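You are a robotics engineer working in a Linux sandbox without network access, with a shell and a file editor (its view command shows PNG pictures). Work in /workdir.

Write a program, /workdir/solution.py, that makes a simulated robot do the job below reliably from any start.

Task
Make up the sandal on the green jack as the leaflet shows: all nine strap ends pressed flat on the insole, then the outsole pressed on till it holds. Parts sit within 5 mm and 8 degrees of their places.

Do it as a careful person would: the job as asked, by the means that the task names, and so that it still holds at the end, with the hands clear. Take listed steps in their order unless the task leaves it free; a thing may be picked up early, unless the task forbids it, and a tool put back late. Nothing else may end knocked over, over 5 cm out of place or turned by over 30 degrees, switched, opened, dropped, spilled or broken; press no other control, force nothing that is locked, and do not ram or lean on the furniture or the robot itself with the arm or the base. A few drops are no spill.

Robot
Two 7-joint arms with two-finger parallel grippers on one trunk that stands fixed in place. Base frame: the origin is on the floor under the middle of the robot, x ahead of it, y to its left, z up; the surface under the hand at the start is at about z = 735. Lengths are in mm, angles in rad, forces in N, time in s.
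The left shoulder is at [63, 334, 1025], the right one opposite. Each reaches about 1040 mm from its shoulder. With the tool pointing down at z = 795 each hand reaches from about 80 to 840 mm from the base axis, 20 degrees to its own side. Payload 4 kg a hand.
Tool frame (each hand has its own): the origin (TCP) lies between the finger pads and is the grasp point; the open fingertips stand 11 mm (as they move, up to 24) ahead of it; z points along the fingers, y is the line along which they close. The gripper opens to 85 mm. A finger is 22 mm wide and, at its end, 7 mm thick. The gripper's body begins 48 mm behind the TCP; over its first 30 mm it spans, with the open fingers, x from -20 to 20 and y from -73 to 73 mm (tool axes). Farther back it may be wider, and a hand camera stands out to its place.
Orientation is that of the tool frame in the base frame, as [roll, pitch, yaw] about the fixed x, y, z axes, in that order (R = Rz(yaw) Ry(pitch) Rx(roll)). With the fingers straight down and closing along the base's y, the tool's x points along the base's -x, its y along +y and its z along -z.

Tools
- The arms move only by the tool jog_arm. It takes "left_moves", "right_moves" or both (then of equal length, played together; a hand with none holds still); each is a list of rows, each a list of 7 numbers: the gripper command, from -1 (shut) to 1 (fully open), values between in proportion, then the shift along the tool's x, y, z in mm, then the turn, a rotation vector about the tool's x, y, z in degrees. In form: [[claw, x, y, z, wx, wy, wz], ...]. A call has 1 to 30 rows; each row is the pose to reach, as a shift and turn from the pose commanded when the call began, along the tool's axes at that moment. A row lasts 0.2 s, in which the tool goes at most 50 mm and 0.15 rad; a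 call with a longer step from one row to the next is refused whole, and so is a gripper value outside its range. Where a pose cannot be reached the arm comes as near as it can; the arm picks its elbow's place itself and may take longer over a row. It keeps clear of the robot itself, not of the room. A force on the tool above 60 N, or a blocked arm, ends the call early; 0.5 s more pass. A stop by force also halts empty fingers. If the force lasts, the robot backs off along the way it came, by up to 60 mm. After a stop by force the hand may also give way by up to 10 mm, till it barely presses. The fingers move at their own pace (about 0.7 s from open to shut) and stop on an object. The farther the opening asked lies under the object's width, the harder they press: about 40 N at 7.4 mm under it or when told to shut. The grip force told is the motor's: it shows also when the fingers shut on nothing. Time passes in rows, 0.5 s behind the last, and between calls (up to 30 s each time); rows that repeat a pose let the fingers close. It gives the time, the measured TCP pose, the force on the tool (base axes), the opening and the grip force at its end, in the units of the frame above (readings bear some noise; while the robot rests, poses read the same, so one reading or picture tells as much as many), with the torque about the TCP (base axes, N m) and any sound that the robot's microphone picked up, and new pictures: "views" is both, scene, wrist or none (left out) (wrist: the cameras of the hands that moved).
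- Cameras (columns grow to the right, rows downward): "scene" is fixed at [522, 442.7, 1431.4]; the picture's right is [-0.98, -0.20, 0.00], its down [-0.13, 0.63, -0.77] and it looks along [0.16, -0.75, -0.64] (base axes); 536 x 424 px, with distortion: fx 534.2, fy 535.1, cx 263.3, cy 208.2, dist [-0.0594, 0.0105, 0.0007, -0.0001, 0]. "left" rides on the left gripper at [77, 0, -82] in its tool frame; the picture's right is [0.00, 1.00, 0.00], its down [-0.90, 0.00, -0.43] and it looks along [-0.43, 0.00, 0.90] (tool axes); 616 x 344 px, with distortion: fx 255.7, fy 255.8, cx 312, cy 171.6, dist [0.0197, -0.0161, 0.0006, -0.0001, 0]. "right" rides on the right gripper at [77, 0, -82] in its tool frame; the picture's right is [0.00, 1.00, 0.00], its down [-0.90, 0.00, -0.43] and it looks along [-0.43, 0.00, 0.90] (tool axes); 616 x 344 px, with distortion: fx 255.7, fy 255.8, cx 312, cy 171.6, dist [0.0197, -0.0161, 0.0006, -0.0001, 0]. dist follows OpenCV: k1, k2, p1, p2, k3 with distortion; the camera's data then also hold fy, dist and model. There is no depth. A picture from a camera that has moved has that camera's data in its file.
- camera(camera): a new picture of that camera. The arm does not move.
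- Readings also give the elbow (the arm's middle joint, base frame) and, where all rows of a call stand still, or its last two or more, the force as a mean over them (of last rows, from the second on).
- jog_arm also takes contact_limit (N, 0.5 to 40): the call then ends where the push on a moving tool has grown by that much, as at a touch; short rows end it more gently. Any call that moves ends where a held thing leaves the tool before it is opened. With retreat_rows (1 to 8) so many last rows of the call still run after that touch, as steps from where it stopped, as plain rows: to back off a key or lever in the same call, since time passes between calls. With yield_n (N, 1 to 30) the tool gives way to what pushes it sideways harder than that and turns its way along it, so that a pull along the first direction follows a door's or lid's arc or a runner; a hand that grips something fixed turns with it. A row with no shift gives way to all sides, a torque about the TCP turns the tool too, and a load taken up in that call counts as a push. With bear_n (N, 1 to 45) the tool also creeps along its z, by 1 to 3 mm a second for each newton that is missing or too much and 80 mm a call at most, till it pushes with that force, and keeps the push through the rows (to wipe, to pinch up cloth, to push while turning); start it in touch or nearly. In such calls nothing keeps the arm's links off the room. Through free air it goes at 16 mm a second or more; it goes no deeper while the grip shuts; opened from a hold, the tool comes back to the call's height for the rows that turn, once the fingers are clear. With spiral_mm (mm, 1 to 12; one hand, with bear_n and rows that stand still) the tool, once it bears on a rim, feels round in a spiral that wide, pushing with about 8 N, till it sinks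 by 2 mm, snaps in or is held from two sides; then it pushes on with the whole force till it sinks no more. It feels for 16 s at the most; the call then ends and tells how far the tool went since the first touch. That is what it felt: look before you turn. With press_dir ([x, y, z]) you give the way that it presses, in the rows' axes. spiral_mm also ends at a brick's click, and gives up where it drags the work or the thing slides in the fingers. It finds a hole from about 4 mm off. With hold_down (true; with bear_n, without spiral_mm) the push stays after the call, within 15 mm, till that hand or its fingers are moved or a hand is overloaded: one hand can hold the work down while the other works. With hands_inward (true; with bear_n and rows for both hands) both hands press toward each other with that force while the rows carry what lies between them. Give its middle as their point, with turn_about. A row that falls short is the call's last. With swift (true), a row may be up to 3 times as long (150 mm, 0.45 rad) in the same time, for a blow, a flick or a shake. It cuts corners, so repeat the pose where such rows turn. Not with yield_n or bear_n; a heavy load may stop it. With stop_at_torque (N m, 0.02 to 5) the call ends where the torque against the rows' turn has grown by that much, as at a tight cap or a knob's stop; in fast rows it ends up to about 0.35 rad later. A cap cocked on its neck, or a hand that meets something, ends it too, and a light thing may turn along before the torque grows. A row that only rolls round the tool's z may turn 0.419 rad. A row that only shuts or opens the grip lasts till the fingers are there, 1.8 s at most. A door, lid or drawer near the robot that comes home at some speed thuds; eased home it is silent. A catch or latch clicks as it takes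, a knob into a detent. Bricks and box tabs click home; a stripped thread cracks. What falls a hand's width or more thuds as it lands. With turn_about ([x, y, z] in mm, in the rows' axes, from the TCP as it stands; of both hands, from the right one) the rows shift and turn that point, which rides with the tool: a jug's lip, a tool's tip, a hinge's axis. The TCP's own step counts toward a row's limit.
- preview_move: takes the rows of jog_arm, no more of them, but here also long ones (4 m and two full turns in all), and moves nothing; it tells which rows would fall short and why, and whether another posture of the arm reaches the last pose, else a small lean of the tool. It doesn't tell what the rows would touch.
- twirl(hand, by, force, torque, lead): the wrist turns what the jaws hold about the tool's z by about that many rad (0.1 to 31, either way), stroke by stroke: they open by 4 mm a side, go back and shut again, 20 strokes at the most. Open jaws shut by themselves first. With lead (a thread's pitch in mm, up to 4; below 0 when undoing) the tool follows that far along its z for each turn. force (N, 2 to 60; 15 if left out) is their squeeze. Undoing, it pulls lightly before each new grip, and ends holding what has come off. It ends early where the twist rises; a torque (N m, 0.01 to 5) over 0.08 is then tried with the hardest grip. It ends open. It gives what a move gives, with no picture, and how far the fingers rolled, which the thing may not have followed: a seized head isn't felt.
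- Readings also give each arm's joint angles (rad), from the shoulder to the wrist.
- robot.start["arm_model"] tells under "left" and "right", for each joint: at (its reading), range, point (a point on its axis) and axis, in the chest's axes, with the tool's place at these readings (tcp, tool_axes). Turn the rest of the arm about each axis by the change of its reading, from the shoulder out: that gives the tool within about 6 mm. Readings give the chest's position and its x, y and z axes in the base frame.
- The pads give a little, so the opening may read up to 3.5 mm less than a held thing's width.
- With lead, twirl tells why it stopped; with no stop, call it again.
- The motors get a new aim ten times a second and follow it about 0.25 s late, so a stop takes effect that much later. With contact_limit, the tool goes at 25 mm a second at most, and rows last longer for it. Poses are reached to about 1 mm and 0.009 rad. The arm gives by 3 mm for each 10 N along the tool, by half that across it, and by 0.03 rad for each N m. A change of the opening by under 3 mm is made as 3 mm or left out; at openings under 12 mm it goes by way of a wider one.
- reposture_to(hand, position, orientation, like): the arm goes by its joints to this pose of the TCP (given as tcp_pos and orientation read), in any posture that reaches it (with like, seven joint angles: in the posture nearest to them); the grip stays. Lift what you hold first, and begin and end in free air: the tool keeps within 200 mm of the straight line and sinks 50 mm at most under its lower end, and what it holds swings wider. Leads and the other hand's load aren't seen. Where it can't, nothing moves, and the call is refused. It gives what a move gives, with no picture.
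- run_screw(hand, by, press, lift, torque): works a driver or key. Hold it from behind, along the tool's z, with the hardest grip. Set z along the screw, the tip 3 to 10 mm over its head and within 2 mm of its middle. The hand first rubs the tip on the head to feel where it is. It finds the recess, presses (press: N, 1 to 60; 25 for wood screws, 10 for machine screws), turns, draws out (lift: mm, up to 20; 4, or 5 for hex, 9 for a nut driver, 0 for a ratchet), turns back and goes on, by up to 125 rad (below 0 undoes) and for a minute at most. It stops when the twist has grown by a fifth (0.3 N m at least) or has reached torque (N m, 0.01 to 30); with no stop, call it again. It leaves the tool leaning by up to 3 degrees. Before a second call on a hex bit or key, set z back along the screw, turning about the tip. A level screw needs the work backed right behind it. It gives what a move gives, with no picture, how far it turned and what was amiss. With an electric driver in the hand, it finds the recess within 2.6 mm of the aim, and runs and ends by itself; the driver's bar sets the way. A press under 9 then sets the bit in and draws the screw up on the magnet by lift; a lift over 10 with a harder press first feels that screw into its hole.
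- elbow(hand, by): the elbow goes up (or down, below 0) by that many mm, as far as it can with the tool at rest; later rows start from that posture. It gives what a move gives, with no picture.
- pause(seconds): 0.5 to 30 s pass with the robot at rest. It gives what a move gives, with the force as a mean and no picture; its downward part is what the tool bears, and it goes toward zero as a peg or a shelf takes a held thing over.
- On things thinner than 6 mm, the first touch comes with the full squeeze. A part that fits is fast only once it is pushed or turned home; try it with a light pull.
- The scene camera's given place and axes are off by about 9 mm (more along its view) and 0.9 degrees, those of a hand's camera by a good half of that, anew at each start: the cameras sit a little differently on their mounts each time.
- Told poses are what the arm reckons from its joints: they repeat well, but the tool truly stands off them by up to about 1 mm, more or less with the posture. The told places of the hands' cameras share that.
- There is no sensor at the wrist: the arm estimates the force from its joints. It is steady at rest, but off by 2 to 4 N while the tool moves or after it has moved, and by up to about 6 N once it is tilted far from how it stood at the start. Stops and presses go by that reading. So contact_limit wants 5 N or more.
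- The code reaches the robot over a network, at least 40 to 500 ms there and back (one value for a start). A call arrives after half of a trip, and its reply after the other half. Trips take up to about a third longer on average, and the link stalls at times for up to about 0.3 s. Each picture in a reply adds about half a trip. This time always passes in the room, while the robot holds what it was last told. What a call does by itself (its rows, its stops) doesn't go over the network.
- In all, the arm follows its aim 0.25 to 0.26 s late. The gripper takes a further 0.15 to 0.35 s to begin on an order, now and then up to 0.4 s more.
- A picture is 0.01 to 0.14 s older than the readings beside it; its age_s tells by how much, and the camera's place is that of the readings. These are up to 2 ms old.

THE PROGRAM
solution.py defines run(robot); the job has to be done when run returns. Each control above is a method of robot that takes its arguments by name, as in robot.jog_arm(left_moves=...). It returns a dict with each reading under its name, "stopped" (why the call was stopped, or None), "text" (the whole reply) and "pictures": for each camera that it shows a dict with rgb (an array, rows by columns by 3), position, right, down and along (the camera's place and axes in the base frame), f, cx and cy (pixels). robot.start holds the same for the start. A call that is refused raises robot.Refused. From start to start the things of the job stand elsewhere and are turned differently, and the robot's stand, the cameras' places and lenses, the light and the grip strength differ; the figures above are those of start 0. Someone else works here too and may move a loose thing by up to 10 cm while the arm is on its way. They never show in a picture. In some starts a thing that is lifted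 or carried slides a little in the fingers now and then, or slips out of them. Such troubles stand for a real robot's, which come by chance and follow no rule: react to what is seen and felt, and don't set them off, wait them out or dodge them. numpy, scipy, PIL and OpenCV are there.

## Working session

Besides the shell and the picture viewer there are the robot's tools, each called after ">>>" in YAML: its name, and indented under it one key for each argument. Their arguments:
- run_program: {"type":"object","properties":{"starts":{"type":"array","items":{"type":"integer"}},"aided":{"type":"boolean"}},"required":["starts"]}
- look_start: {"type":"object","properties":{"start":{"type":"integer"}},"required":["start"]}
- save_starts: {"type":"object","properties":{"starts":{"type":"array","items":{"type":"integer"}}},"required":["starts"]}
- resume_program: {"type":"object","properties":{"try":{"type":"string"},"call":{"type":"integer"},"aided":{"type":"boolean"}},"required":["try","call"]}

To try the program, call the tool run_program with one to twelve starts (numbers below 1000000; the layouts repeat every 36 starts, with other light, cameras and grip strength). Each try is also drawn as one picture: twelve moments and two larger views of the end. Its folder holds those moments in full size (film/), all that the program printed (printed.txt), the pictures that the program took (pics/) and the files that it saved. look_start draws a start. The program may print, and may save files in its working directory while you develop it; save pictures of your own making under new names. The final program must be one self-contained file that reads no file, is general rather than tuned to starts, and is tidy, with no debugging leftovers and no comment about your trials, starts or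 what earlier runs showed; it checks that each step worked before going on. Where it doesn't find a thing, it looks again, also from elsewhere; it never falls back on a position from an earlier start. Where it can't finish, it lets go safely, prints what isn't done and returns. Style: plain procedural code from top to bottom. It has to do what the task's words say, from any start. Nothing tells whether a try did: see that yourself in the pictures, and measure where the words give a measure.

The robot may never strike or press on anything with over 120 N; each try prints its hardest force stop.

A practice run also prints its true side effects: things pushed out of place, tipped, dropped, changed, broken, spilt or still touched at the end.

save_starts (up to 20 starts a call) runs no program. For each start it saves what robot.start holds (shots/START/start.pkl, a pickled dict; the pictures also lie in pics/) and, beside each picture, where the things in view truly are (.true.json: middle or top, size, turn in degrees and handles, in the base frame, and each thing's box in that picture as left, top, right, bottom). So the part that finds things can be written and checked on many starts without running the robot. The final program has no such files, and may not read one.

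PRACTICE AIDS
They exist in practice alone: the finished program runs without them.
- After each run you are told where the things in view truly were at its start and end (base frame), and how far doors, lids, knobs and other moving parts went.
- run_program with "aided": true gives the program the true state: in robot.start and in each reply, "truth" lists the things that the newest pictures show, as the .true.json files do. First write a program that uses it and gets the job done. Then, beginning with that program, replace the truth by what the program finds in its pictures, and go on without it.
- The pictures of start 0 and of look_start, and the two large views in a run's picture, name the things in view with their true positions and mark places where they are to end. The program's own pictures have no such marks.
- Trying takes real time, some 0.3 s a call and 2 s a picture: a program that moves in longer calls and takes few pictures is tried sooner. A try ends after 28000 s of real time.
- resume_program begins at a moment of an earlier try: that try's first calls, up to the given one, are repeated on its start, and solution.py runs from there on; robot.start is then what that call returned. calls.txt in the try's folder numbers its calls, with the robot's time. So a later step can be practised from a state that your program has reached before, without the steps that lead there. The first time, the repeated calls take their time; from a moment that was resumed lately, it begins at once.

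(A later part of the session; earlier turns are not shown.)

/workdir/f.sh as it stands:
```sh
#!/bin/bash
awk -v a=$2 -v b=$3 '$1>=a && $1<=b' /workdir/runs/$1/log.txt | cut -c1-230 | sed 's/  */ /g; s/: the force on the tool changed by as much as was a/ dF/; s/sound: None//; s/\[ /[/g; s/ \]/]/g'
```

>>> run_program:
  starts: [2031,2032,2033,2034,2035,2036,2037,2038,2039,2040,2041,2042]
  aided: false

```text
start 2031: the program ran to its end; ended at 691 s after 419 calls; force stops 0; side effects: none; picture: runs/042_start2031/film.png
truly, at the start (base frame, mm): moulded upper middle [608.0, -49.0, 771.0], turned -19.0 degrees; drilled last middle [642.0, -295.0, 786.0], turned 21.0 degrees; cemented insole middle [778.0, -236.0, 749.0], turned -88.0 degrees; filled outsole middle [754.0, 0.0, 742.0], turned -89.0 degrees; eighth strap end middle [583.0, -86.0, 808.0], turned to 125.0 degrees (shut 0.0, open 125.0); peg block middle [621.0, -303.0, 753.0], turned 21.0 degrees; seventh strap end middle [619.0, -101.0, 788.0], turned to 124.9 degrees (shut 0.0, open 125.0); ninth strap end middle [611.0, -31.0, 827.0], turned to 125.0 degrees (shut 0.0, open 125.0); sixth strap end middle [642.0, -105.0, 780.0], turned to 125.0 degrees (shut 0.0, open 125.0); left footbed middle [603.0, -443.0, 750.0], turned 3.0 degrees; rib rest middle [602.0, -442.0, 741.0], turned 3.0 degrees; first strap end middle [644.0, -37.0, 813.0], turned to 125.0 degrees (shut 0.0, open 125.0); second strap end middle [664.0, -43.0, 803.0], turned to 125.0 degrees (shut 0.0, open 125.0); fourth strap end middle [690.0, -81.0, 777.0], turned to 125.0 degrees (shut 0.0, open 125.0); third strap end middle [684.0, -54.0, 792.0], turned to 125.0 degrees (shut 0.0, open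 125.0); toe rest middle [600.0, 8.0, 753.0], turned 3.0 degrees
truly, at the end (base frame, mm): moulded upper middle [626.0, -143.0, 819.0], turned 2.0 degrees; drilled last middle [624.0, -141.0, 816.0], turned 2.0 degrees; cemented insole middle [624.0, -142.0, 850.0], turned 3.0 degrees; filled outsole middle [624.0, -142.0, 860.0], turned 3.0 degrees; left footbed middle [603.0, -443.0, 750.0], turned 3.0 degrees; small punch middle [359.0, 818.0, 765.0], turned -87.0 degrees; left tread sole middle [607.0, -542.0, 742.0], turned 3.0 degrees; small punch middle [402.0, 820.0, 765.0], turned -87.0 degrees; polishing cloth middle [560.0, 295.0, 755.0], its own corners [[533.0, 412.0, 738.0], [557.0, 312.0, 736.0], [655.0, 192.0, 736.0], [512.0, 333.0, 748.0]], 20% lying open; medium punch middle [446.0, 822.0, 765.0], turned -87.0 degrees; punch rack middle [380.0, 839.0, 746.0], turned -87.0 degrees; wax stick middle [685.0, 502.0, 764.0], turned -87.0 degrees; cream jar middle [682.0, 572.0, 755.0], turned 93.0 degrees; peg block middle [620.0, -304.0, 753.0], turned 21.0 degrees
truly, parts that move: eighth strap end turns from 0 (shut) to 125 (open) degrees: 125 at the start, -2 to 125 on the way, 0.2 at the end; seventh strap end turns from 0 (shut) to 125 (open) degrees: 124.9 at the start, -0.6 to 124.9 on the way, 0.2 at the end; ninth strap end turns from 0 (shut) to 125 (open) degrees: 125 at the start, -0.4 to 125 on the way, 0.2 at the end; sixth strap end turns from 0 (shut) to 125 (open) degrees: 125 at the start, -0.6 to 143.9 on the way, 0.2 at the end; first strap end turns from 0 (shut) to 125 (open) degrees: 125 at the start, -0.6 to 125 on the way, 0.2 at the end; second strap end turns from 0 (shut) to 125 (open) degrees: 125 at the start, -0.4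 to 125 on the way, 0.2 at the end; fourth strap end turns from 0 (shut) to 125 (open) degrees: 125 at the start, -0.5 to 125 on the way, 0.2 at the end; third strap end turns from 0 (shut) to 125 (open) degrees: 125 at the start, -0.3 to 125 on the way, 0.2 at the end
The sandal is made up.

start 2032: the program ran to its end; ended at 725 s after 343 calls; force stops 0; side effects: none; picture: runs/042_start2032/film.png
truly, at the start (base frame, mm): moulded upper middle [490.0, 148.0, 763.0], turned -129.0 degrees; drilled last middle [529.0, -234.0, 786.0], turned 31.0 degrees; cemented insole middle [770.0, -109.0, 749.0], turned -71.0 degrees; filled outsole middle [774.0, 69.0, 742.0], turned -80.0 degrees; first strap end middle [462.0, 148.0, 812.0], turned to 125.0 degrees (shut 0.0, open 125.0); ninth strap end middle [483.0, 178.0, 814.0], turned to 125.0 degrees (shut 0.0, open 125.0); second strap end middle [448.0, 130.0, 809.0], turned to 125.0 degrees (shut 0.0, open 125.0); third strap end middle [431.0, 113.0, 801.0], turned to 125.0 degrees (shut 0.0, open 125.0); fourth strap end middle [414.0, 107.0, 776.0], turned to 125.0 degrees (shut 0.0, open 125.0); fifth strap end middle [417.0, 128.0, 754.0], turned to 125.0 degrees (shut 0.0, open 125.0); eighth strap end middle [468.0, 202.0, 756.0], turned to 125.0 degrees (shut 0.0, open 125.0); peg block middle [510.0, -246.0, 753.0], turned 31.0 degrees; sixth strap end middle [427.0, 149.0, 745.0], turned to 125.0 degrees (shut 0.0, open 125.0); seventh strap end middle [441.0, 169.0, 745.0], turned to 125.0 degrees (shut 0.0, open 125.0); left footbed middle [623.0, -365.0, 750.0], turned 8.0 degrees; rib rest middle [623.0, -365.0, 741.0], turned 8.0 degrees
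truly, at the end (base frame, mm): moulded upper middle [618.0, -65.0, 819.0], turned 7.0 degrees; filled outsole middle [618.0, -62.0, 860.0], turned 7.0 degrees; polishing cloth middle [514.0, 366.0, 755.0], its own corners [[476.0, 480.0, 738.0], [510.0, 383.0, 736.0], [618.0, 272.0, 736.0], [462.0, 399.0, 748.0]], 20% lying open; peg block middle [510.0, -246.0, 753.0], turned 31.0 degrees; left footbed middle [623.0, -365.0, 750.0], turned 8.0 degrees; rib rest middle [623.0, -365.0, 741.0], turned 8.0 degrees
truly, parts that move: first strap end turns from 0 (shut) to 125 (open) degrees: 125 at the start, -0.7 to 125 on the way, 0.2 at the end; ninth strap end turns from 0 (shut) to 125 (open) degrees: 125 at the start, 0 to 125 on the way, 0.2 at the end; second strap end turns from 0 (shut) to 125 (open) degrees: 125 at the start, -0.4 to 125 on the way, 0.2 at the end; third strap end turns from 0 (shut) to 125 (open) degrees: 125 at the start, -0.4 to 125 on the way, 0.2 at the end; fourth strap end turns from 0 (shut) to 125 (open) degrees: 125 at the start, -0.7 to 125 on the way, 0.2 at the end; fifth strap end turns from 0 (shut) to 125 (open) degrees: 125 at the start, -0.6 to 125 on the way, 0.2 at the end; eighth strap end turns from 0 (shut) to 125 (open) degrees: 125 at the start, -0.9 to 125 on the way, 0.2 at the end; sixth strap end turns from 0 (shut) to 125 (open) degrees: 125 at the start, -0.8 to 125 on the way, 0.2 at the end
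The sandal is made up.

start 2033: the program ran to its end; ended at 771 s after 348 calls; force stops 0; side effects: none; picture: runs/042_start2033/film.png
truly, at the start (base frame, mm): moulded upper middle [472.0, 57.0, 763.0], turned -119.0 degrees; drilled last middle [678.0, -268.0, 786.0], turned 10.0 degrees; cemented insole middle [799.0, -161.0, 749.0], turned -76.0 degrees; filled outsole middle [756.0, 37.0, 742.0], turned -67.0 degrees; ninth strap end middle [460.0, 85.0, 814.0], turned to 125.0 degrees (shut 0.0, open 125.0); first strap end middle [445.0, 52.0, 812.0], turned to 125.0 degrees (shut 0.0, open 125.0); second strap end middle [434.0, 32.0, 809.0], turned to 125.0 degrees (shut 0.0, open 125.0); third strap end middle [421.0, 12.0, 801.0], turned to 125.0 degrees (shut 0.0, open 125.0); peg block middle [655.0, -272.0, 753.0], turned 10.0 degrees; eighth strap end middle [442.0, 106.0, 756.0], turned to 125.0 degrees (shut 0.0, open 125.0); fourth strap end middle [404.0, 4.0, 776.0], turned to 125.0 degrees (shut 0.0, open 125.0); seventh strap end middle [421.0, 69.0, 745.0], turned to 125.0 degrees (shut 0.0, open 125.0); fifth strap end middle [404.0, 24.0, 754.0], turned to 125.0 degrees (shut 0.0, open 125.0); left footbed middle [652.0, -402.0, 750.0], turned 9.0 degrees; sixth strap end middle [410.0, 47.0, 745.0], turned to 125.0 degrees (shut 0.0, open 125.0); rib rest middle [651.0, -402.0, 741.0], turned 9.0 degrees
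truly, at the end (base frame, mm): moulded upper middle [643.0, -102.0, 819.0], turned 10.0 degrees; drilled last middle [642.0, -99.0, 816.0], turned 9.0 degrees; filled outsole middle [641.0, -101.0, 860.0], turned 9.0 degrees; polishing cloth middle [532.0, 327.0, 755.0], its own corners [[493.0, 441.0, 738.0], [528.0, 344.0, 736.0], [638.0, 235.0, 736.0], [480.0, 360.0, 748.0]], 20% lying open; wax stick middle [635.0, 546.0, 764.0], turned -81.0 degrees; cream jar middle [625.0, 615.0, 755.0], turned 99.0 degrees; left footbed middle [652.0, -402.0, 750.0], turned 9.0 degrees; rib rest middle [651.0, -402.0, 741.0], turned 9.0 degrees; left tread sole middle [667.0, -501.0, 742.0], turned 9.0 degrees; shoe brush middle [610.0, 714.0, 752.0], turned -81.0 degrees
truly, parts that move: ninth strap end turns from 0 (shut) to 125 (open) degrees: 125 at the start, -0.5 to 125 on the way, 0.2 at the end; first strap end turns from 0 (shut) to 125 (open) degrees: 125 at the start, -0.5 to 125 on the way, 0.2 at the end; second strap end turns from 0 (shut) to 125 (open) degrees: 125 at the start, -0.4 to 125 on the way, 0.2 at the end; third strap end turns from 0 (shut) to 125 (open) degrees: 125 at the start, -0.4 to 125 on the way, 0.2 at the end; eighth strap end turns from 0 (shut) to 125 (open) degrees: 125 at the start, -0.9 to 125 on the way, 0.2 at the end; fourth strap end turns from 0 (shut) to 125 (open) degrees: 125 at the start, -0.5 to 125 on the way, 0.2 at the end; seventh strap end turns from 0 (shut) to 125 (open) degrees: 125 at the start, -0.5 to 125 on the way, 0.2 at the end; fifth strap end turns from 0 (shut) to 125 (open) degrees: 125 at the start, -0.7 to 125 on the way, 0.2 at the end
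The sandal is made up.

start 2034: the program ran to its end; ended at 932 s after 488 calls; force stops 0; side effects: none; picture: runs/042_start2034/film.png
truly, at the start (base frame, mm): moulded upper middle [546.0, 17.0, 781.0], turned 129.0 degrees; drilled last middle [595.0, -274.0, 786.0], turned 23.0 degrees; cemented insole middle [737.0, -319.0, 749.0], turned -107.0 degrees; filled outsole middle [738.0, -38.0, 742.0], turned -81.0 degrees; fourth strap end middle [490.0, 71.0, 822.0], turned to 125.0 degrees (shut 0.0, open 125.0); third strap end middle [483.0, 41.0, 822.0], turned to 125.0 degrees (shut 0.0, open 125.0); fifth strap end middle [520.0, 76.0, 822.0], turned to 125.0 degrees (shut 0.0, open 125.0); second strap end middle [496.0, 19.0, 822.0], turned to 125.0 degrees (shut 0.0, open 125.0); sixth strap end middle [543.0, 69.0, 822.0], turned to 125.0 degrees (shut 0.0, open 125.0); first strap end middle [510.0, 1.0, 822.0], turned to 125.0 degrees (shut 0.0, open 125.0); seventh strap end middle [562.0, 53.0, 822.0], turned to 125.0 degrees (shut 0.0, open 125.0); ninth strap end middle [537.0, -24.0, 823.0], turned to 125.0 degrees (shut 0.0, open 125.0); eighth strap end middle [587.0, 16.0, 823.0], turned to 125.0 degrees (shut 0.0, open 125.0); peg block middle [574.0, -284.0, 753.0], turned 23.0 degrees; left footbed middle [567.0, -463.0, 750.0], turned -1.0 degrees; rib rest middle [567.0, -463.0, 741.0], turned -1.0 degrees
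truly, at the end (base frame, mm): moulded upper middle [606.0, -165.0, 819.0], turned 1.0 degrees; drilled last middle [604.0, -163.0, 816.0], turned 1.0 degrees; cemented insole middle [605.0, -161.0, 850.0], turned -1.0 degrees; filled outsole middle [391.0, -164.0, 742.0], turned -4.0 degrees; left footbed middle [567.0, -463.0, 750.0], turned -1.0 degrees; rib rest middle [567.0, -463.0, 741.0], turned -1.0 degrees; left tread sole middle [566.0, -563.0, 742.0], turned -1.0 degrees; polishing cloth middle [564.0, 276.0, 755.0], its own corners [[543.0, 394.0, 738.0], [562.0, 293.0, 736.0], [654.0, 168.0, 736.0], [518.0, 316.0, 748.0]], 20% lying open; peg block middle [574.0, -284.0, 753.0], turned 23.0 degrees; eighth strap end middle [580.0, -182.0, 854.0], turned to 0.2 degrees (shut 0.0, open 125.0)
truly, parts that move: fourth strap end turns from 0 (shut) to 125 (open) degrees: 125 at the start, -0.5 to 125 on the way, 0.2 at the end; third strap end turns from 0 (shut) to 125 (open) degrees: 125 at the start, -0.4 to 125 on the way, 0.2 at the end; fifth strap end turns from 0 (shut) to 125 (open) degrees: 125 at the start, -0.6 to 125 on the way, 0.2 at the end; second strap end turns from 0 (shut) to 125 (open) degrees: 125 at the start, -0.7 to 125 on the way, 0.2 at the end; sixth strap end turns from 0 (shut) to 125 (open) degrees: 125 at the start, -0.7 to 125 on the way, 0.2 at the end; first strap end turns from 0 (shut) to 125 (open) degrees: 125 at the start, -0.9 to 125 on the way, 0.2 at the end; seventh strap end turns from 0 (shut) to 125 (open) degrees: 125 at the start, -0.6 to 125 on the way, 0.2 at the end; ninth strap end turns from 0 (shut) to 125 (open) degrees: 125 at the start, -0.2 to 125 on the way, 0.2 at the end
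Stopped: the insole was not found. Not done: outsole pressed on.

start 2035: the program ran to its end; ended at 546 s after 311 calls; force stops 0; side effects: none; picture: runs/042_start2035/film.png
truly, at the start (base frame, mm): moulded upper middle [497.0, -14.0, 770.0], turned -134.0 degrees; drilled last middle [647.0, -273.0, 786.0], turned 37.0 degrees; cemented insole middle [773.0, -184.0, 749.0], turned -87.0 degrees; filled outsole middle [709.0, 69.0, 742.0], turned -89.0 degrees; eighth strap end middle [471.0, 10.0, 816.0], turned to 125.0 degrees (shut 0.0, open 125.0); ninth strap end middle [513.0, -38.0, 822.0], turned to 125.0 degrees (shut 0.0, open 125.0); seventh strap end middle [444.0, -12.0, 788.0], turned to 125.0 degrees (shut 0.0, open 125.0); first strap end middle [497.0, -62.0, 799.0], turned to 125.0 degrees (shut 0.0, open 125.0); sixth strap end middle [434.0, -29.0, 774.0], turned to 125.0 degrees (shut 0.0, open 125.0); second strap end middle [484.0, -75.0, 785.0], turned to 125.0 degrees (shut 0.0, open 125.0); third strap end middle [467.0, -86.0, 770.0], turned to 125.0 degrees (shut 0.0, open 125.0); left footbed middle [587.0, -394.0, 750.0], turned 4.0 degrees; peg block middle [629.0, -287.0, 753.0], turned 37.0 degrees; rib rest middle [587.0, -394.0, 741.0], turned 4.0 degrees; toe rest middle [562.0, 90.0, 753.0], turned 18.0 degrees; fifth strap end middle [431.0, -51.0, 762.0], turned to 125.0 degrees (shut 0.0, open 125.0)
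truly, at the end (base frame, mm): moulded upper middle [602.0, -94.0, 819.0], turned 5.0 degrees; filled outsole middle [601.0, -91.0, 860.0], turned 6.0 degrees; left tread sole middle [594.0, -494.0, 742.0], turned 4.0 degrees; left footbed middle [587.0, -394.0, 750.0], turned 4.0 degrees; rib rest middle [587.0, -394.0, 741.0], turned 4.0 degrees; wax stick middle [644.0, 552.0, 764.0], turned -86.0 degrees; cream jar middle [639.0, 622.0, 755.0], turned 94.0 degrees
truly, parts that move: eighth strap end turns from 0 (shut) to 125 (open) degrees: 125 at the start, -0.5 to 125 on the way, 0.2 at the end; ninth strap end turns from 0 (shut) to 125 (open) degrees: 125 at the start, -0.5 to 125.2 on the way, 0.2 at the end; seventh strap end turns from 0 (shut) to 125 (open) degrees: 125 at the start, -0.7 to 125 on the way, 0.2 at the end; first strap end turns from 0 (shut) to 125 (open) degrees: 125 at the start, -0.6 to 125 on the way, 0.2 at the end; sixth strap end turns from 0 (shut) to 125 (open) degrees: 125 at the start, -0.7 to 125 on the way, 0.2 at the end; second strap end turns from 0 (shut) to 125 (open) degrees: 125 at the start, -0.5 to 125 on the way, 0.2 at the end; third strap end turns from 0 (shut) to 125 (open) degrees: 125 at the start, -0.4 to 125 on the way, 0.2 at the end; fifth strap end turns from 0 (shut) to 125 (open) degrees: 125 at the start, -0.5 to 125 on the way, 0.2 at the end
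The sandal is made up.

start 2036: the program ran to its end; ended at 1580 s after 789 calls; force stops 0; side effects: none; picture: runs/042_start2036/film.png
truly, at the start (base frame, mm): moulded upper middle [542.0, -225.0, 769.0], turned -5.0 degrees; drilled last middle [605.0, -413.0, 786.0], turned 0.0 degrees; cemented insole middle [794.0, -368.0, 749.0], turned -100.0 degrees; filled outsole middle [688.0, -447.0, 742.0], turned 78.0 degrees; left footbed middle [564.0, -599.0, 750.0], turned -8.0 degrees; rib rest middle [563.0, -599.0, 741.0], turned -8.0 degrees; left tread sole middle [549.0, -698.0, 742.0], turned -8.0 degrees; peg block middle [582.0, -414.0, 753.0], turned 0.0 degrees; left toe strap middle [693.0, -612.0, 759.0], turned -8.0 degrees; ninth strap end middle [519.0, -189.0, 811.0], turned to 125.0 degrees (shut 0.0, open 125.0); first strap end middle [556.0, -188.0, 810.0], turned to 125.0 degrees (shut 0.0, open 125.0); eighth strap end middle [513.0, -253.0, 811.0], turned to 125.0 degrees (shut 0.0, open 125.0); second strap end middle [579.0, -190.0, 810.0], turned to 125.0 degrees (shut 0.0, open 125.0); seventh strap end middle [556.0, -261.0, 810.0], turned to 125.0 degrees (shut 0.0, open 125.0); left instep strap middle [767.0, -621.0, 758.0], turned -8.0 degrees; sixth strap end middle [581.0, -259.0, 810.0], turned to 125.0 degrees (shut 0.0, open 125.0)
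truly, at the end (base frame, mm): moulded upper middle [643.0, -309.0, 819.0], turned -8.0 degrees; drilled last middle [642.0, -307.0, 816.0], turned -8.0 degrees; cemented insole middle [642.0, -308.0, 850.0], turned -8.0 degrees; filled outsole middle [642.0, -308.0, 860.0], turned -8.0 degrees; left footbed middle [564.0, -599.0, 750.0], turned -8.0 degrees; rib rest middle [563.0, -599.0, 741.0], turned -8.0 degrees; peg block middle [582.0, -415.0, 753.0], turned 1.0 degrees; left tread sole middle [549.0, -698.0, 742.0], turned -8.0 degrees; first strap end middle [657.0, -284.0, 854.0], turned to 0.2 degrees (shut 0.0, open 125.0); second strap end middle [679.0, -287.0, 854.0], turned to 0.2 degrees (shut 0.0, open 125.0)
truly, parts that move: ninth strap end turns from 0 (shut) to 125 (open) degrees: 125 at the start, -2 to 125 on the way, 0.2 at the end; first strap end turns from 0 (shut) to 125 (open) degrees: 125 at the start, -0.6 to 125 on the way, 0.2 at the end; eighth strap end turns from 0 (shut) to 125 (open) degrees: 125 at the start, -2 to 125 on the way, 0.2 at the end; second strap end turns from 0 (shut) to 125 (open) degrees: 125 at the start, -0.4 to 125 on the way, 0.2 at the end; seventh strap end turns from 0 (shut) to 125 (open) degrees: 125 at the start, -0.6 to 125 on the way, 0.2 at the end; sixth strap end turns from 0 (shut) to 125 (open) degrees: 125 at the start, -0.6 to 125 on the way, 0.2 at the end; fifth strap end turns from 0 (shut) to 125 (open) degrees: 125 at the start, -0.5 to 125 on the way, 0.2 at the end; fourth strap end turns from 0 (shut) to 125 (open) degrees: 125 at the start, -0.6 to 125 on the way, 0.2 at the end
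The sandal is made up.

start 2037: the program ran to its end; ended at 554 s after 309 calls; force stops 0; side effects: none; picture: runs/042_start2037/film.png
truly, at the start (base frame, mm): moulded upper middle [689.0, -3.0, 769.0], turned 125.0 degrees; drilled last middle [592.0, -232.0, 786.0], turned 3.0 degrees; cemented insole middle [754.0, -237.0, 749.0], turned -97.0 degrees; filled outsole middle [738.0, 45.0, 742.0], turned -79.0 degrees; fourth strap end middle [636.0, 54.0, 810.0], turned to 125.0 degrees (shut 0.0, open 125.0); third strap end middle [627.0, 25.0, 810.0], turned to 125.0 degrees (shut 0.0, open 125.0); second strap end middle [638.0, 2.0, 810.0], turned to 125.0 degrees (shut 0.0, open 125.0); peg block middle [569.0, -234.0, 753.0], turned 3.0 degrees; fifth strap end middle [666.0, 58.0, 810.0], turned to 125.0 degrees (shut 0.0, open 125.0); first strap end middle [652.0, -17.0, 810.0], turned to 125.0 degrees (shut 0.0, open 125.0); toe rest middle [556.0, 52.0, 753.0], turned 11.0 degrees; sixth strap end middle [689.0, 49.0, 810.0], turned to 125.0 degrees (shut 0.0, open 125.0); left footbed middle [620.0, -422.0, 750.0], turned 8.0 degrees; seventh strap end middle [707.0, 32.0, 810.0], turned to 125.0 degrees (shut 0.0, open 125.0); ninth strap end middle [676.0, -44.0, 811.0], turned to 125.0 degrees (shut 0.0, open 125.0); rib rest middle [620.0, -422.0, 741.0], turned 8.0 degrees
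truly, at the end (base frame, mm): moulded upper middle [616.0, -122.0, 819.0], turned 8.0 degrees; drilled last middle [614.0, -119.0, 816.0], turned 8.0 degrees; cemented insole middle [614.0, -121.0, 850.0], turned 8.0 degrees; filled outsole middle [614.0, -122.0, 860.0], turned 7.0 degrees; polishing cloth middle [510.0, 309.0, 755.0], its own corners [[472.0, 423.0, 738.0], [506.0, 326.0, 736.0], [615.0, 215.0, 736.0], [459.0, 342.0, 748.0]], 20% lying open; left footbed middle [620.0, -422.0, 750.0], turned 8.0 degrees; rib rest middle [620.0, -422.0, 741.0], turned 8.0 degrees; left tread sole middle [634.0, -521.0, 742.0], turned 8.0 degrees
truly, parts that move: fourth strap end turns from 0 (shut) to 125 (open) degrees: 125 at the start, -0.5 to 125 on the way, 0.2 at the end; third strap end turns from 0 (shut) to 125 (open) degrees: 125 at the start, -0.3 to 125 on the way, 0.2 at the end; second strap end turns from 0 (shut) to 125 (open) degrees: 125 at the start, -0.4 to 125 on the way, 0.2 at the end; fifth strap end turns from 0 (shut) to 125 (open) degrees: 125 at the start, -0.5 to 125 on the way, 0.2 at the end; first strap end turns from 0 (shut) to 125 (open) degrees: 125 at the start, -0.9 to 125 on the way, 0.2 at the end; sixth strap end turns from 0 (shut) to 125 (open) degrees: 125 at the start, -0.7 to 125 on the way, 0.2 at the end; seventh strap end turns from 0 (shut) to 125 (open) degrees: 125 at the start, -0.7 to 125 on the way, 0.2 at the end; ninth strap end turns from 0 (shut) to 125 (open) degrees: 125 at the start, -0.5 to 125 on the way, 0.2 at the end
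The sandal is made up.

start 2038: the program ran to its end; ended at 535 s after 285 calls; force stops 0; side effects: none; picture: runs/042_start2038/film.png
truly, at the start (base frame, mm): moulded upper middle [600.0, 24.0, 769.0], turned -55.0 degrees; drilled last middle [613.0, -325.0, 786.0], turned -24.0 degrees; cemented insole middle [749.0, -337.0, 749.0], turned -85.0 degrees; filled outsole middle [710.0, 27.0, 742.0], turned 116.0 degrees; eighth strap end middle [560.0, 28.0, 811.0], turned to 125.0 degrees (shut 0.0, open 125.0); seventh strap end middle [581.0, -10.0, 810.0], turned to 125.0 degrees (shut 0.0, open 125.0); ninth strap end middle [613.0, 65.0, 811.0], turned to 125.0 degrees (shut 0.0, open 125.0); peg block middle [591.0, -317.0, 753.0], turned -24.0 degrees; sixth strap end middle [599.0, -28.0, 810.0], turned to 125.0 degrees (shut 0.0, open 125.0); first strap end middle [637.0, 38.0, 810.0], turned to 125.0 degrees (shut 0.0, open 125.0); fifth strap end middle [622.0, -37.0, 810.0], turned to 125.0 degrees (shut 0.0, open 125.0); second strap end middle [651.0, 19.0, 810.0], turned to 125.0 degrees (shut 0.0, open 125.0); third strap end middle [661.0, -4.0, 810.0], turned to 125.0 degrees (shut 0.0, open 125.0); fourth strap end middle [652.0, -34.0, 810.0], turned to 125.0 degrees (shut 0.0, open 125.0); left footbed middle [582.0, -469.0, 750.0], turned 1.0 degrees; rib rest middle [581.0, -469.0, 741.0], turned 1.0 degrees
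truly, at the end (base frame, mm): moulded upper middle [611.0, -171.0, 819.0], turned 2.0 degrees; drilled last middle [610.0, -168.0, 816.0], turned 2.0 degrees; cemented insole middle [607.0, -168.0, 850.0], turned 2.0 degrees; filled outsole middle [607.0, -168.0, 860.0], turned 2.0 degrees; left footbed middle [582.0, -469.0, 750.0], turned 1.0 degrees; left tread sole middle [584.0, -569.0, 742.0], turned 1.0 degrees; polishing cloth middle [554.0, 269.0, 755.0], its own corners [[529.0, 387.0, 738.0], [552.0, 287.0, 736.0], [647.0, 164.0, 736.0], [506.0, 308.0, 748.0]], 20% lying open; peg block middle [591.0, -317.0, 753.0], turned -23.0 degrees; wax stick middle [683.0, 474.0, 764.0], turned -89.0 degrees; cream jar middle [682.0, 544.0, 755.0], turned 91.0 degrees
truly, parts that move: eighth strap end turns from 0 (shut) to 125 (open) degrees: 125 at the start, -0.5 to 125 on the way, 0.2 at the end; seventh strap end turns from 0 (shut) to 125 (open) degrees: 125 at the start, -0 to 125 on the way, 0.2 at the end; ninth strap end turns from 0 (shut) to 125 (open) degrees: 125 at the start, -0 to 125 on the way, 0.2 at the end; sixth strap end turns from 0 (shut) to 125 (open) degrees: 125 at the start, -0.7 to 125 on the way, 0.2 at the end; first strap end turns from 0 (shut) to 125 (open) degrees: 125 at the start, -0.6 to 125 on the way, 0.2 at the end; fifth strap end turns from 0 (shut) to 125 (open) degrees: 125 at the start, -0.5 to 125 on the way, 0.2 at the end; second strap end turns from 0 (shut) to 125 (open) degrees: 125 at the start, -0.4 to 125 on the way, 0.2 at the end; third strap end turns from 0 (shut) to 125 (open) degrees: 125 at the start, -0.5 to 125 on the way, 0.2 at the end
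The sandal is made up.

start 2039: the program ran to its end; ended at 537 s after 291 calls; force stops 0; side effects: none; picture: runs/042_start2039/film.png
truly, at the start (base frame, mm): moulded upper middle [534.0, 24.0, 765.0], turned 144.0 degrees; drilled last middle [666.0, -248.0, 786.0], turned 43.0 degrees; cemented insole middle [817.0, -235.0, 749.0], turned -88.0 degrees; filled outsole middle [749.0, 11.0, 742.0], turned -81.0 degrees; second strap end middle [509.0, 66.0, 808.0], turned to 125.0 degrees (shut 0.0, open 125.0); first strap end middle [527.0, 53.0, 813.0], turned to 125.0 degrees (shut 0.0, open 125.0); third strap end middle [491.0, 81.0, 798.0], turned to 125.0 degrees (shut 0.0, open 125.0); ninth strap end middle [558.0, 34.0, 818.0], turned to 125.0 degrees (shut 0.0, open 125.0); fourth strap end middle [487.0, 98.0, 773.0], turned to 125.0 degrees (shut 0.0, open 125.0); fifth strap end middle [510.0, 96.0, 753.0], turned to 125.0 degrees (shut 0.0, open 125.0); sixth strap end middle [532.0, 87.0, 746.0], turned to 125.0 degrees (shut 0.0, open 125.0); eighth strap end middle [586.0, 49.0, 762.0], turned to 125.0 degrees (shut 0.0, open 125.0); seventh strap end middle [553.0, 74.0, 748.0], turned to 125.0 degrees (shut 0.0, open 125.0); polishing cloth middle [549.0, 279.0, 755.0], its own corners [[508.0, 393.0, 738.0], [545.0, 296.0, 736.0], [656.0, 188.0, 736.0], [497.0, 311.0, 748.0]], 20% lying open; toe rest middle [565.0, -53.0, 753.0], turned 28.0 degrees; peg block middle [650.0, -265.0, 753.0], turned 43.0 degrees
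truly, at the end (base frame, mm): moulded upper middle [665.0, -148.0, 819.0], turned 11.0 degrees; drilled last middle [663.0, -146.0, 816.0], turned 10.0 degrees; filled outsole middle [663.0, -148.0, 860.0], turned 11.0 degrees; small punch middle [289.0, 775.0, 765.0], turned -81.0 degrees; small punch middle [332.0, 782.0, 765.0], turned -81.0 degrees; medium punch middle [375.0, 789.0, 765.0], turned -81.0 degrees; punch rack middle [307.0, 798.0, 746.0], turned -81.0 degrees; cream jar middle [638.0, 569.0, 755.0], turned 99.0 degrees; wax stick middle [649.0, 500.0, 764.0], turned -81.0 degrees; polishing cloth middle [549.0, 279.0, 755.0], its own corners [[508.0, 393.0, 738.0], [545.0, 296.0, 736.0], [656.0, 188.0, 736.0], [497.0, 311.0, 748.0]], 20% lying open; shoe brush middle [622.0, 667.0, 752.0], turned -81.0 degrees; left footbed middle [678.0, -448.0, 750.0], turned 9.0 degrees; rib rest middle [677.0, -448.0, 741.0], turned 9.0 degrees
truly, parts that move: second strap end turns from 0 (shut) to 125 (open) degrees: 125 at the start, -0.4 to 125 on the way, 0.2 at the end; first strap end turns from 0 (shut) to 125 (open) degrees: 125 at the start, -0.5 to 125.5 on the way, 0.2 at the end; third strap end turns from 0 (shut) to 125 (open) degrees: 125 at the start, -0.4 to 125 on the way, 0.2 at the end; ninth strap end turns from 0 (shut) to 125 (open) degrees: 125 at the start, -0.3 to 125 on the way, 0.2 at the end; fourth strap end turns from 0 (shut) to 125 (open) degrees: 125 at the start, -0.5 to 125 on the way, 0.2 at the end; fifth strap end turns from 0 (shut) to 125 (open) degrees: 125 at the start, -0.4 to 125 on the way, 0.2 at the end; sixth strap end turns from 0 (shut) to 125 (open) degrees: 125 at the start, -0.7 to 125 on the way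, 0.2 at the end; eighth strap end turns from 0 (shut) to 125 (open) degrees: 125 at the start, -0.6 to 125 on the way, 0.2 at the end
The sandal is made up.

start 2040: the program ran to its end; ended at 275 s after 136 calls; force stops 0; side effects: none; picture: runs/042_start2040/film.png
truly, at the start (base frame, mm): moulded upper middle [559.0, -73.0, 771.0], turned -40.0 degrees; drilled last middle [574.0, -347.0, 786.0], turned -5.0 degrees; cemented insole middle [729.0, -299.0, 749.0], turned -64.0 degrees; filled outsole middle [764.0, -38.0, 742.0], turned -85.0 degrees; eighth strap end middle [552.0, -85.0, 827.0], turned to 125.0 degrees (shut 0.0, open 125.0); ninth strap end middle [582.0, -32.0, 807.0], turned to 125.0 degrees (shut 0.0, open 125.0); peg block middle [551.0, -346.0, 753.0], turned -5.0 degrees; seventh strap end middle [578.0, -113.0, 805.0], turned to 125.0 degrees (shut 0.0, open 125.0); first strap end middle [607.0, -48.0, 786.0], turned to 125.0 degrees (shut 0.0, open 125.0); sixth strap end middle [596.0, -123.0, 791.0], turned to 124.9 degrees (shut 0.0, open 125.0); left footbed middle [581.0, -466.0, 750.0], turned 3.0 degrees; rib rest middle [580.0, -466.0, 741.0], turned 3.0 degrees; polishing cloth middle [535.0, 271.0, 755.0], its own corners [[508.0, 388.0, 738.0], [533.0, 289.0, 736.0], [631.0, 169.0, 736.0], [487.0, 309.0, 748.0]], 20% lying open; toe rest middle [576.0, -16.0, 753.0], turned 3.0 degrees; fifth strap end middle [616.0, -123.0, 776.0], turned to 125.1 degrees (shut 0.0, open 125.0); second strap end middle [622.0, -61.0, 775.0], turned to 125.0 degrees (shut 0.0, open 125.0)
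truly, at the end (base frame, mm): moulded upper middle [559.0, -73.0, 771.0], turned -40.0 degrees; drilled last middle [574.0, -347.0, 786.0], turned -5.0 degrees; cemented insole middle [729.0, -299.0, 749.0], turned -64.0 degrees; filled outsole middle [764.0, -38.0, 742.0], turned -85.0 degrees; left footbed middle [581.0, -466.0, 750.0], turned 3.0 degrees; small punch middle [332.0, 793.0, 765.0], turned -87.0 degrees; rib rest middle [580.0, -466.0, 741.0], turned 3.0 degrees; left tread sole middle [585.0, -566.0, 742.0], turned 3.0 degrees; peg block middle [551.0, -346.0, 753.0], turned -5.0 degrees; polishing cloth middle [535.0, 271.0, 755.0], its own corners [[508.0, 388.0, 738.0], [533.0, 289.0, 736.0], [631.0, 169.0, 736.0], [487.0, 309.0, 748.0]], 20% lying open; wax stick middle [660.0, 479.0, 764.0], turned -87.0 degrees; punch rack middle [353.0, 814.0, 746.0], turned -87.0 degrees; cream jar middle [657.0, 549.0, 755.0], turned 93.0 degrees; shoe brush middle [652.0, 648.0, 752.0], turned -87.0 degrees
truly, parts that move: eighth strap end turns from 0 (shut) to 125 (open) degrees: 125 at the start, 125 to 125 on the way, 125 at the end; ninth strap end turns from 0 (shut) to 125 (open) degrees: 125 at the start, 125 to 125 on the way, 125 at the end; seventh strap end turns from 0 (shut) to 125 (open) degrees: 125 at the start, 125 to 125 on the way, 125 at the end; first strap end turns from 0 (shut) to 125 (open) degrees: 125 at the start, 125 to 125 on the way, 125 at the end; sixth strap end turns from 0 (shut) to 125 (open) degrees: 124.9 at the start, 124.9 to 124.9 on the way, 124.9 at the end; fifth strap end turns from 0 (shut) to 125 (open) degrees: 125.1 at the start, 125.1 to 125.1 on the way, 125.1 at the end; second strap end turns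 from 0 (shut) to 125 (open) degrees: 125 at the start, 125 to 125 on the way, 125 at the end; fourth strap end turns from 0 (shut) to 125 (open) degrees: 124.5 at the start, 124.5 to 124.5 on the way, 124.5 at the end
Stopped: the jack was not found. Not done: upper on the jack, last on the pin, insole on the last, strap ends flat, outsole pressed on.

start 2041: the program ran to its end; ended at 674 s after 369 calls; force stops 0; side effects: none; picture: runs/042_start2041/film.png
truly, at the start (base frame, mm): moulded upper middle [547.0, 72.0, 769.0], turned -173.0 degrees; drilled last middle [550.0, -285.0, 786.0], turned 14.0 degrees; cemented insole middle [733.0, -308.0, 749.0], turned -91.0 degrees; filled outsole middle [738.0, -12.0, 742.0], turned 81.0 degrees; fifth strap end middle [482.0, 81.0, 810.0], turned to 125.0 degrees (shut 0.0, open 125.0); sixth strap end middle [502.0, 97.0, 810.0], turned to 125.0 degrees (shut 0.0, open 125.0); fourth strap end middle [471.0, 53.0, 810.0], turned to 125.0 degrees (shut 0.0, open 125.0); seventh strap end middle [525.0, 104.0, 810.0], turned to 125.0 degrees (shut 0.0, open 125.0); third strap end middle [493.0, 31.0, 810.0], turned to 125.0 degrees (shut 0.0, open 125.0); second strap end middle [518.0, 30.0, 810.0], turned to 125.0 degrees (shut 0.0, open 125.0); eighth strap end middle [569.0, 106.0, 811.0], turned to 125.0 degrees (shut 0.0, open 125.0); first strap end middle [541.0, 33.0, 810.0], turned to 125.0 degrees (shut 0.0, open 125.0); ninth strap end middle [577.0, 42.0, 811.0], turned to 125.0 degrees (shut 0.0, open 125.0); peg block middle [528.0, -291.0, 753.0], turned 14.0 degrees; polishing cloth middle [566.0, 276.0, 755.0], its own corners [[548.0, 395.0, 738.0], [565.0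, 294.0, 736.0], [655.0, 167.0, 736.0], [521.0, 317.0, 748.0]], 20% lying open; left footbed middle [559.0, -463.0, 750.0], turned -1.0 degrees
truly, at the end (base frame, mm): moulded upper middle [602.0, -166.0, 819.0], turned -1.0 degrees; drilled last middle [602.0, -164.0, 816.0], turned -2.0 degrees; cemented insole middle [600.0, -166.0, 850.0], turned -2.0 degrees; filled outsole middle [600.0, -166.0, 860.0], turned -2.0 degrees; left footbed middle [559.0, -463.0, 750.0], turned -1.0 degrees; rib rest middle [558.0, -463.0, 741.0], turned -1.0 degrees; left tread sole middle [556.0, -563.0, 742.0], turned -1.0 degrees; peg block middle [528.0, -291.0, 753.0], turned 14.0 degrees; polishing cloth middle [566.0, 276.0, 755.0], its own corners [[548.0, 395.0, 738.0], [565.0, 294.0, 736.0], [655.0, 167.0, 736.0], [521.0, 317.0, 748.0]], 20% lying open; left toe strap middle [688.0, -461.0, 759.0], turned -1.0 degrees
truly, parts that move: fifth strap end turns from 0 (shut) to 125 (open) degrees: 125 at the start, -0.5 to 125 on the way, 0.2 at the end; sixth strap end turns from 0 (shut) to 125 (open) degrees: 125 at the start, -0.6 to 125 on the way, 0.2 at the end; fourth strap end turns from 0 (shut) to 125 (open) degrees: 125 at the start, -0.4 to 125 on the way, 0.2 at the end; seventh strap end turns from 0 (shut) to 125 (open) degrees: 125 at the start, -0.4 to 125 on the way, 0.2 at the end; third strap end turns from 0 (shut) to 125 (open) degrees: 125 at the start, -0.4 to 125 on the way, 0.2 at the end; second strap end turns from 0 (shut) to 125 (open) degrees: 125 at the start, -0.5 to 125 on the way, 0.2 at the end; eighth strap end turns from 0 (shut) to 125 (open) degrees: 125 at the start, -0.7 to 125 on the way, 0.2 at the end; first strap end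 turns from 0 (shut) to 125 (open) degrees: 125 at the start, -0.6 to 125 on the way, 0.2 at the end
The sandal is made up.

start 2042: the program ran to its end; ended at 632 s after 318 calls; force stops 0; side effects: none; picture: runs/042_start2042/film.png
truly, at the start (base frame, mm): moulded upper middle [539.0, 18.0, 764.0], turned 10.0 degrees; drilled last middle [536.0, -192.0, 786.0], turned 10.0 degrees; cemented insole middle [780.0, -173.0, 749.0], turned -77.0 degrees; filled outsole middle [734.0, 72.0, 742.0], turned -69.0 degrees; ninth strap end middle [523.0, -7.0, 816.0], turned to 125.0 degrees (shut 0.0, open 125.0); first strap end middle [558.0, 3.0, 815.0], turned to 125.0 degrees (shut 0.0, open 125.0); second strap end middle [581.0, 7.0, 812.0], turned to 125.0 degrees (shut 0.0, open 125.0); third strap end middle [605.0, 9.0, 805.0], turned to 125.0 degrees (shut 0.0, open 125.0); peg block middle [513.0, -197.0, 753.0], turned 10.0 degrees; toe rest middle [542.0, 77.0, 753.0], turned -6.0 degrees; eighth strap end middle [521.0, -37.0, 759.0], turned to 125.0 degrees (shut 0.0, open 125.0); fourth strap end middle [623.0, 1.0, 782.0], turned to 125.0 degrees (shut 0.0, open 125.0); seventh strap end middle [563.0, -31.0, 751.0], turned to 118.7 degrees (shut 0.0, open 125.0); fifth strap end middle [608.0, -14.0, 760.0], turned to 125.0 degrees (shut 0.0, open 125.0); sixth strap end middle [587.0, -24.0, 751.0], turned to 120.5 degrees (shut 0.0, open 125.0); left footbed middle [647.0, -361.0, 750.0], turned 11.0 degrees
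truly, at the end (base frame, mm): moulded upper middle [627.0, -62.0, 819.0], turned 11.0 degrees; drilled last middle [625.0, -60.0, 816.0], turned 11.0 degrees; filled outsole middle [624.0, -61.0, 860.0], turned 10.0 degrees; polishing cloth middle [500.0, 363.0, 755.0], its own corners [[456.0, 475.0, 738.0], [495.0, 380.0, 736.0], [609.0, 275.0, 736.0], [447.0, 393.0, 748.0]], 20% lying open; left tread sole middle [666.0, -460.0, 742.0], turned 11.0 degrees; left footbed middle [647.0, -361.0, 750.0], turned 11.0 degrees; rib rest middle [646.0, -361.0, 741.0], turned 11.0 degrees
truly, parts that move: ninth strap end turns from 0 (shut) to 125 (open) degrees: 125 at the start, -0 to 125 on the way, 0.2 at the end; first strap end turns from 0 (shut) to 125 (open) degrees: 125 at the start, -0.6 to 125 on the way, 0.2 at the end; second strap end turns from 0 (shut) to 125 (open) degrees: 125 at the start, -0.6 to 125 on the way, 0.2 at the end; third strap end turns from 0 (shut) to 125 (open) degrees: 125 at the start, -0.3 to 125 on the way, 0.2 at the end; eighth strap end turns from 0 (shut) to 125 (open) degrees: 125 at the start, -0.7 to 125 on the way, 0.2 at the end; fourth strap end turns from 0 (shut) to 125 (open) degrees: 125 at the start, -0.6 to 125 on the way, 0.2 at the end; seventh strap end turns from 0 (shut) to 125 (open) degrees: 118.7 at the start, -0.7 to 118.7 on the way, 0.2 at the end; fifth strap end turns from 0 (shut) to 125 (open) degrees: 125 at the start, -0.7 to 125 on the way, 0.2 at the end
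The sandal is made up.
```

```bash
cd /workdir && cat lg.sh g.sh; ./lg.sh 042 | cut -c1-170 | head -120
```

```text
#!/bin/bash
# short log: only the unusual
for d in /workdir/runs/$1_start*; do echo "== $(basename $d) $(cat $d/printed.txt | tail -1 | cut -c1-120)"; python3 - $d <<'P'
import sys,re
L=open(sys.argv[1]+'/log.txt').read().split('\n')
out=[]
for l in L:
    w=l.split()
    if len(w)<3: continue
    k=w[2]
    if k=='grip': out.append(f"{w[0]}:{w[3][0]}{w[4][0]}{'+' if w[5]=='True' else '-FAIL'}")
    elif k=='held':
        if w[3]!='True' or float(w[4])<.45: out.append(f"held{w[3][0]}{w[4]}")
    elif k=='lay' and w[3]=='False': out.append('LAYFAIL')
    elif k in('slid','PUT','stopover','WRONG','REFUSED','hook'): out.append(k)
    elif k=='fold': out.append(f'f{w[3]}@{w[4]}')
    elif k=='HOLDS': out.append('HOLDS'+w[3])
    elif k=='measure' and float(w[4])<.3: out.append(f'{w[0]}:low-{w[3][0]}')
    elif 'stop:' in l and 'force on the tool changed' not in l and 'stop:  sound' not in l: out.append(f"{w[0]}:STOP({l.split('): ')[1][:24] if '): ' in l else l})")
    elif k=='END': out.append(re.sub(r'\s+',' ',re.sub(r'\[(0\.2|None|, )*\]','',l.split('cpu')[0])))
print(' '.join(out))
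P
done
#!/bin/bash
./f.sh $1 ${2:-0} ${3:-9999} | grep -v -e ' search ' -e presser -e ' lay True' | sed 's/\[125.0[0-9., ]*\]//; s/\[\(0.[12]\|None\)\(, \(0.[12]\|None\)\)*\]//' | cut -c1-165
== 042_start2031 The sandal is made up.
58:ur+ 93:lr+ 127:ir+ 226:ir+ slid 255:ol+ 298:ol+ HOLDSFalse stopover 319:ol+ 368:or+ 410:or+ HOLDSTrue 419 691s END 
== 042_start2032 The sandal is made up.
stopover stopover 62:il+ 97:ur+ 132:lr+ 165:ir+ 264:ir+ slid 292:ol+ 334:ol+ HOLDSTrue 343 725s END 
== 042_start2033 The sandal is made up.
stopover stopover 59:il+ 94:ur+ 127:lr+ 161:ir+ 263:ir+ slid 291:ol+ 339:ol+ HOLDSTrue 348 771s END 
== 042_start2034 Stopped: the insole was not found. Not done: outsole pressed on.
61:ul+ 96:lr+ 131:ir+ 244:ol+ 287:ol+ HOLDSFalse stopover 308:ol+ 315:STOP(the held thing left the ) heldF0.65 LAYFAIL PUT 333:low-i 365:low-i 365:low-i 397:low-i 462:low
== 042_start2035 The sandal is made up.
58:ur+ 92:lr+ 127:ir+ 227:ir+ slid 258:ol+ 302:ol+ HOLDSTrue 311 546s END 
== 042_start2036 The sandal is made up.
stopover stopover 56:ir+ 90:ur+ 124:lr+ 157:ir+ 269:or+ 311:or+ HOLDSFalse stopover 332:or+ 382:or+ 424:or+ HOLDSFalse stopover 443:or+ 491:or+ 536:or+ HOLDSFalse stopove
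== 042_start2037 The sandal is made up.
61:ul+ 94:lr+ 127:ir+ 227:ir+ slid 258:ol+ 300:ol+ HOLDSTrue 309 553s END 
== 042_start2038 The sandal is made up.
58:ur+ 92:lr+ 125:ir+ 237:or+ 276:or+ HOLDSTrue 285 534s END 
== 042_start2039 The sandal is made up.
stopover 61:ul+ 94:lr+ stopover 128:ir+ 241:ol+ 282:ol+ HOLDSTrue 291 537s END 
== 042_start2040 Stopped: the jack was not found. Not done: upper on the jack, last on the pin, insole on the last, strap ends flat, outs
136 275s END 
== 042_start2041 The sandal is made up.
58:ur+ 93:lr+ 127:ir+ 237:or+ stopover 272:or+ 317:or+ 360:or+ HOLDSTrue 369 674s END 
== 042_start2042 The sandal is made up.
60:ur+ 95:ll+ 117:STOP(it sank and bears again,) 138:ir+ 238:ir+ slid 266:ol+ 296:STOP(the arm was blocked; the) 309:ol+ HOLDSTrue 318 632s END 
```

```bash
cd /workdir && cat runs/042_start2040/log.txt | cut -c1-160; grep -h calibrate runs/042_start20[34][^0]/log.txt | cut -c1-120
```

```text
28 48s search jack 0.50 [ 602.1 -167.3  734.3   -0.     0.     1.7] 
37 70s calibrate left [ 594.8 -169.9    2.2] [ 3.9  5.3 -8.9 -0.8 -1.6  0.1]
47 98s calibrate right [ 596.3 -165.4    2.6] [ 3.1 -0.2 -4.2 -0.5 -0.7 -0.9]
72 133s search jack 0.61 [ 599.7 -166.5  734.3   -0.     0.     2. ] 
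81 156s calibrate left [ 594.7 -169.8    1.9] [ 1.3  6.8 -4.4 -0.6 -1.2  0.6]
91 183s calibrate right [ 596.2 -165.8    2.6] [ 2.9 -0.2 -4.3 -0.5 -0.7 -0.9]
116 219s search jack 0.42 [ 604.  -169.4  734.3    0.     0.     1.6] 
125 241s calibrate left [ 594.9 -170.5    2.8] [  7.1   2.8 -15.   -1.   -2.1  -0.9]
135 271s calibrate right [ 596.1 -166.4    2.7] [ 2.5 -0.2 -4.4 -0.5 -0.5 -1. ]
136 275s END  cpu 14.342046326
37 70s calibrate left [ 619.1 -140.6    2.7] [-0.9  0.8 -1.3  0.3  0.5 -0.4]
47 98s calibrate right [ 618.9 -141.8    2.5] [-2.   1.9  6.  -0.6  0.6  0.1]
38 84s calibrate left [612.5 -62.9   7.9] [-2.3 -4.3  7.9 -0.4  0.7 -0.5]
48 115s calibrate right [611.8 -62.8   7.6] [ 3.  -2.4  2.4  0.2  0.2 -0. ]
37 86s calibrate left [ 636.3 -101.4    8.3] [-1.  -4.9 -0.9 -0.4  0.5  0.3]
47 120s calibrate right [ 637.4 -100.9    8.5] [ 1.7 -1.9  6.4 -0.3 -0.6  0.2]
37 79s calibrate left [ 598.2 -165.    -1. ] [-2.8 -2.8  5.8 -0.4  0.2 -0.4]
47 112s calibrate right [ 599.2 -163.5   -0.7] [ 0.1 -0.5  1.4 -0.1 -0.   0.1]
37 70s calibrate left [595.  -92.7   4.1] [ 6.9 -0.3  2.5 -0.2  0.4 -0.2]
47 98s calibrate right [594.5 -92.2   4.2] [ 1.7 -4.4 -2.9 -0.1 -0.3 -0.1]
35 81s calibrate left [ 635.9 -305.8   -8.4] [-6.6 -0.2  3.  -0.1 -0.2 -0.4]
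45 114s calibrate right [ 635.5 -306.5   -8.4] [ 7.4 -1.6  8.8  0.5 -0.3 -0.3]
37 71s calibrate left [ 608.  -120.9    7.8] [-0.5  4.9 -7.2 -0.3  0.4 -0.1]
47 100s calibrate right [ 608.9 -120.9    7.6] [ 3.5 -1.3 18.9 -0.8  0.1 -0. ]
37 76s calibrate left [ 602.5 -168.     1.4] [ -3.4  -4.6 -10.5  -0.3   0.2   0.2]
47 106s calibrate right [ 602.8 -169.1    1.2] [ 2.6 -4.9 -3.2 -0.5 -0.1 -0.2]
38 71s calibrate left [ 658.2 -147.6    9.1] [ 3.  -1.5  5.6 -0.2 -0.2  0.2]
48 99s calibrate right [ 657.4 -147.1    9.2] [ 5.1  1.4  6.1 -0.2 -0.5  0. ]
37 76s calibrate left [ 595.5 -164.1   -1.4] [ 3.7  0.2  4.7 -1.  -0.   0.5]
47 106s calibrate right [ 594.9 -163.7   -1.5] [-5.  -2.1  0.3  0.2  0.6 -0.4]
37 79s calibrate left [619.8 -61.3  10.5] [ 3.6  2.3  3.4 -0.2 -0.4 -0.8]
47 109s calibrate right [620.2 -61.   10.6] [ 6.5 -7.5 -4.6 -0.5  0.6 -0.3]
```

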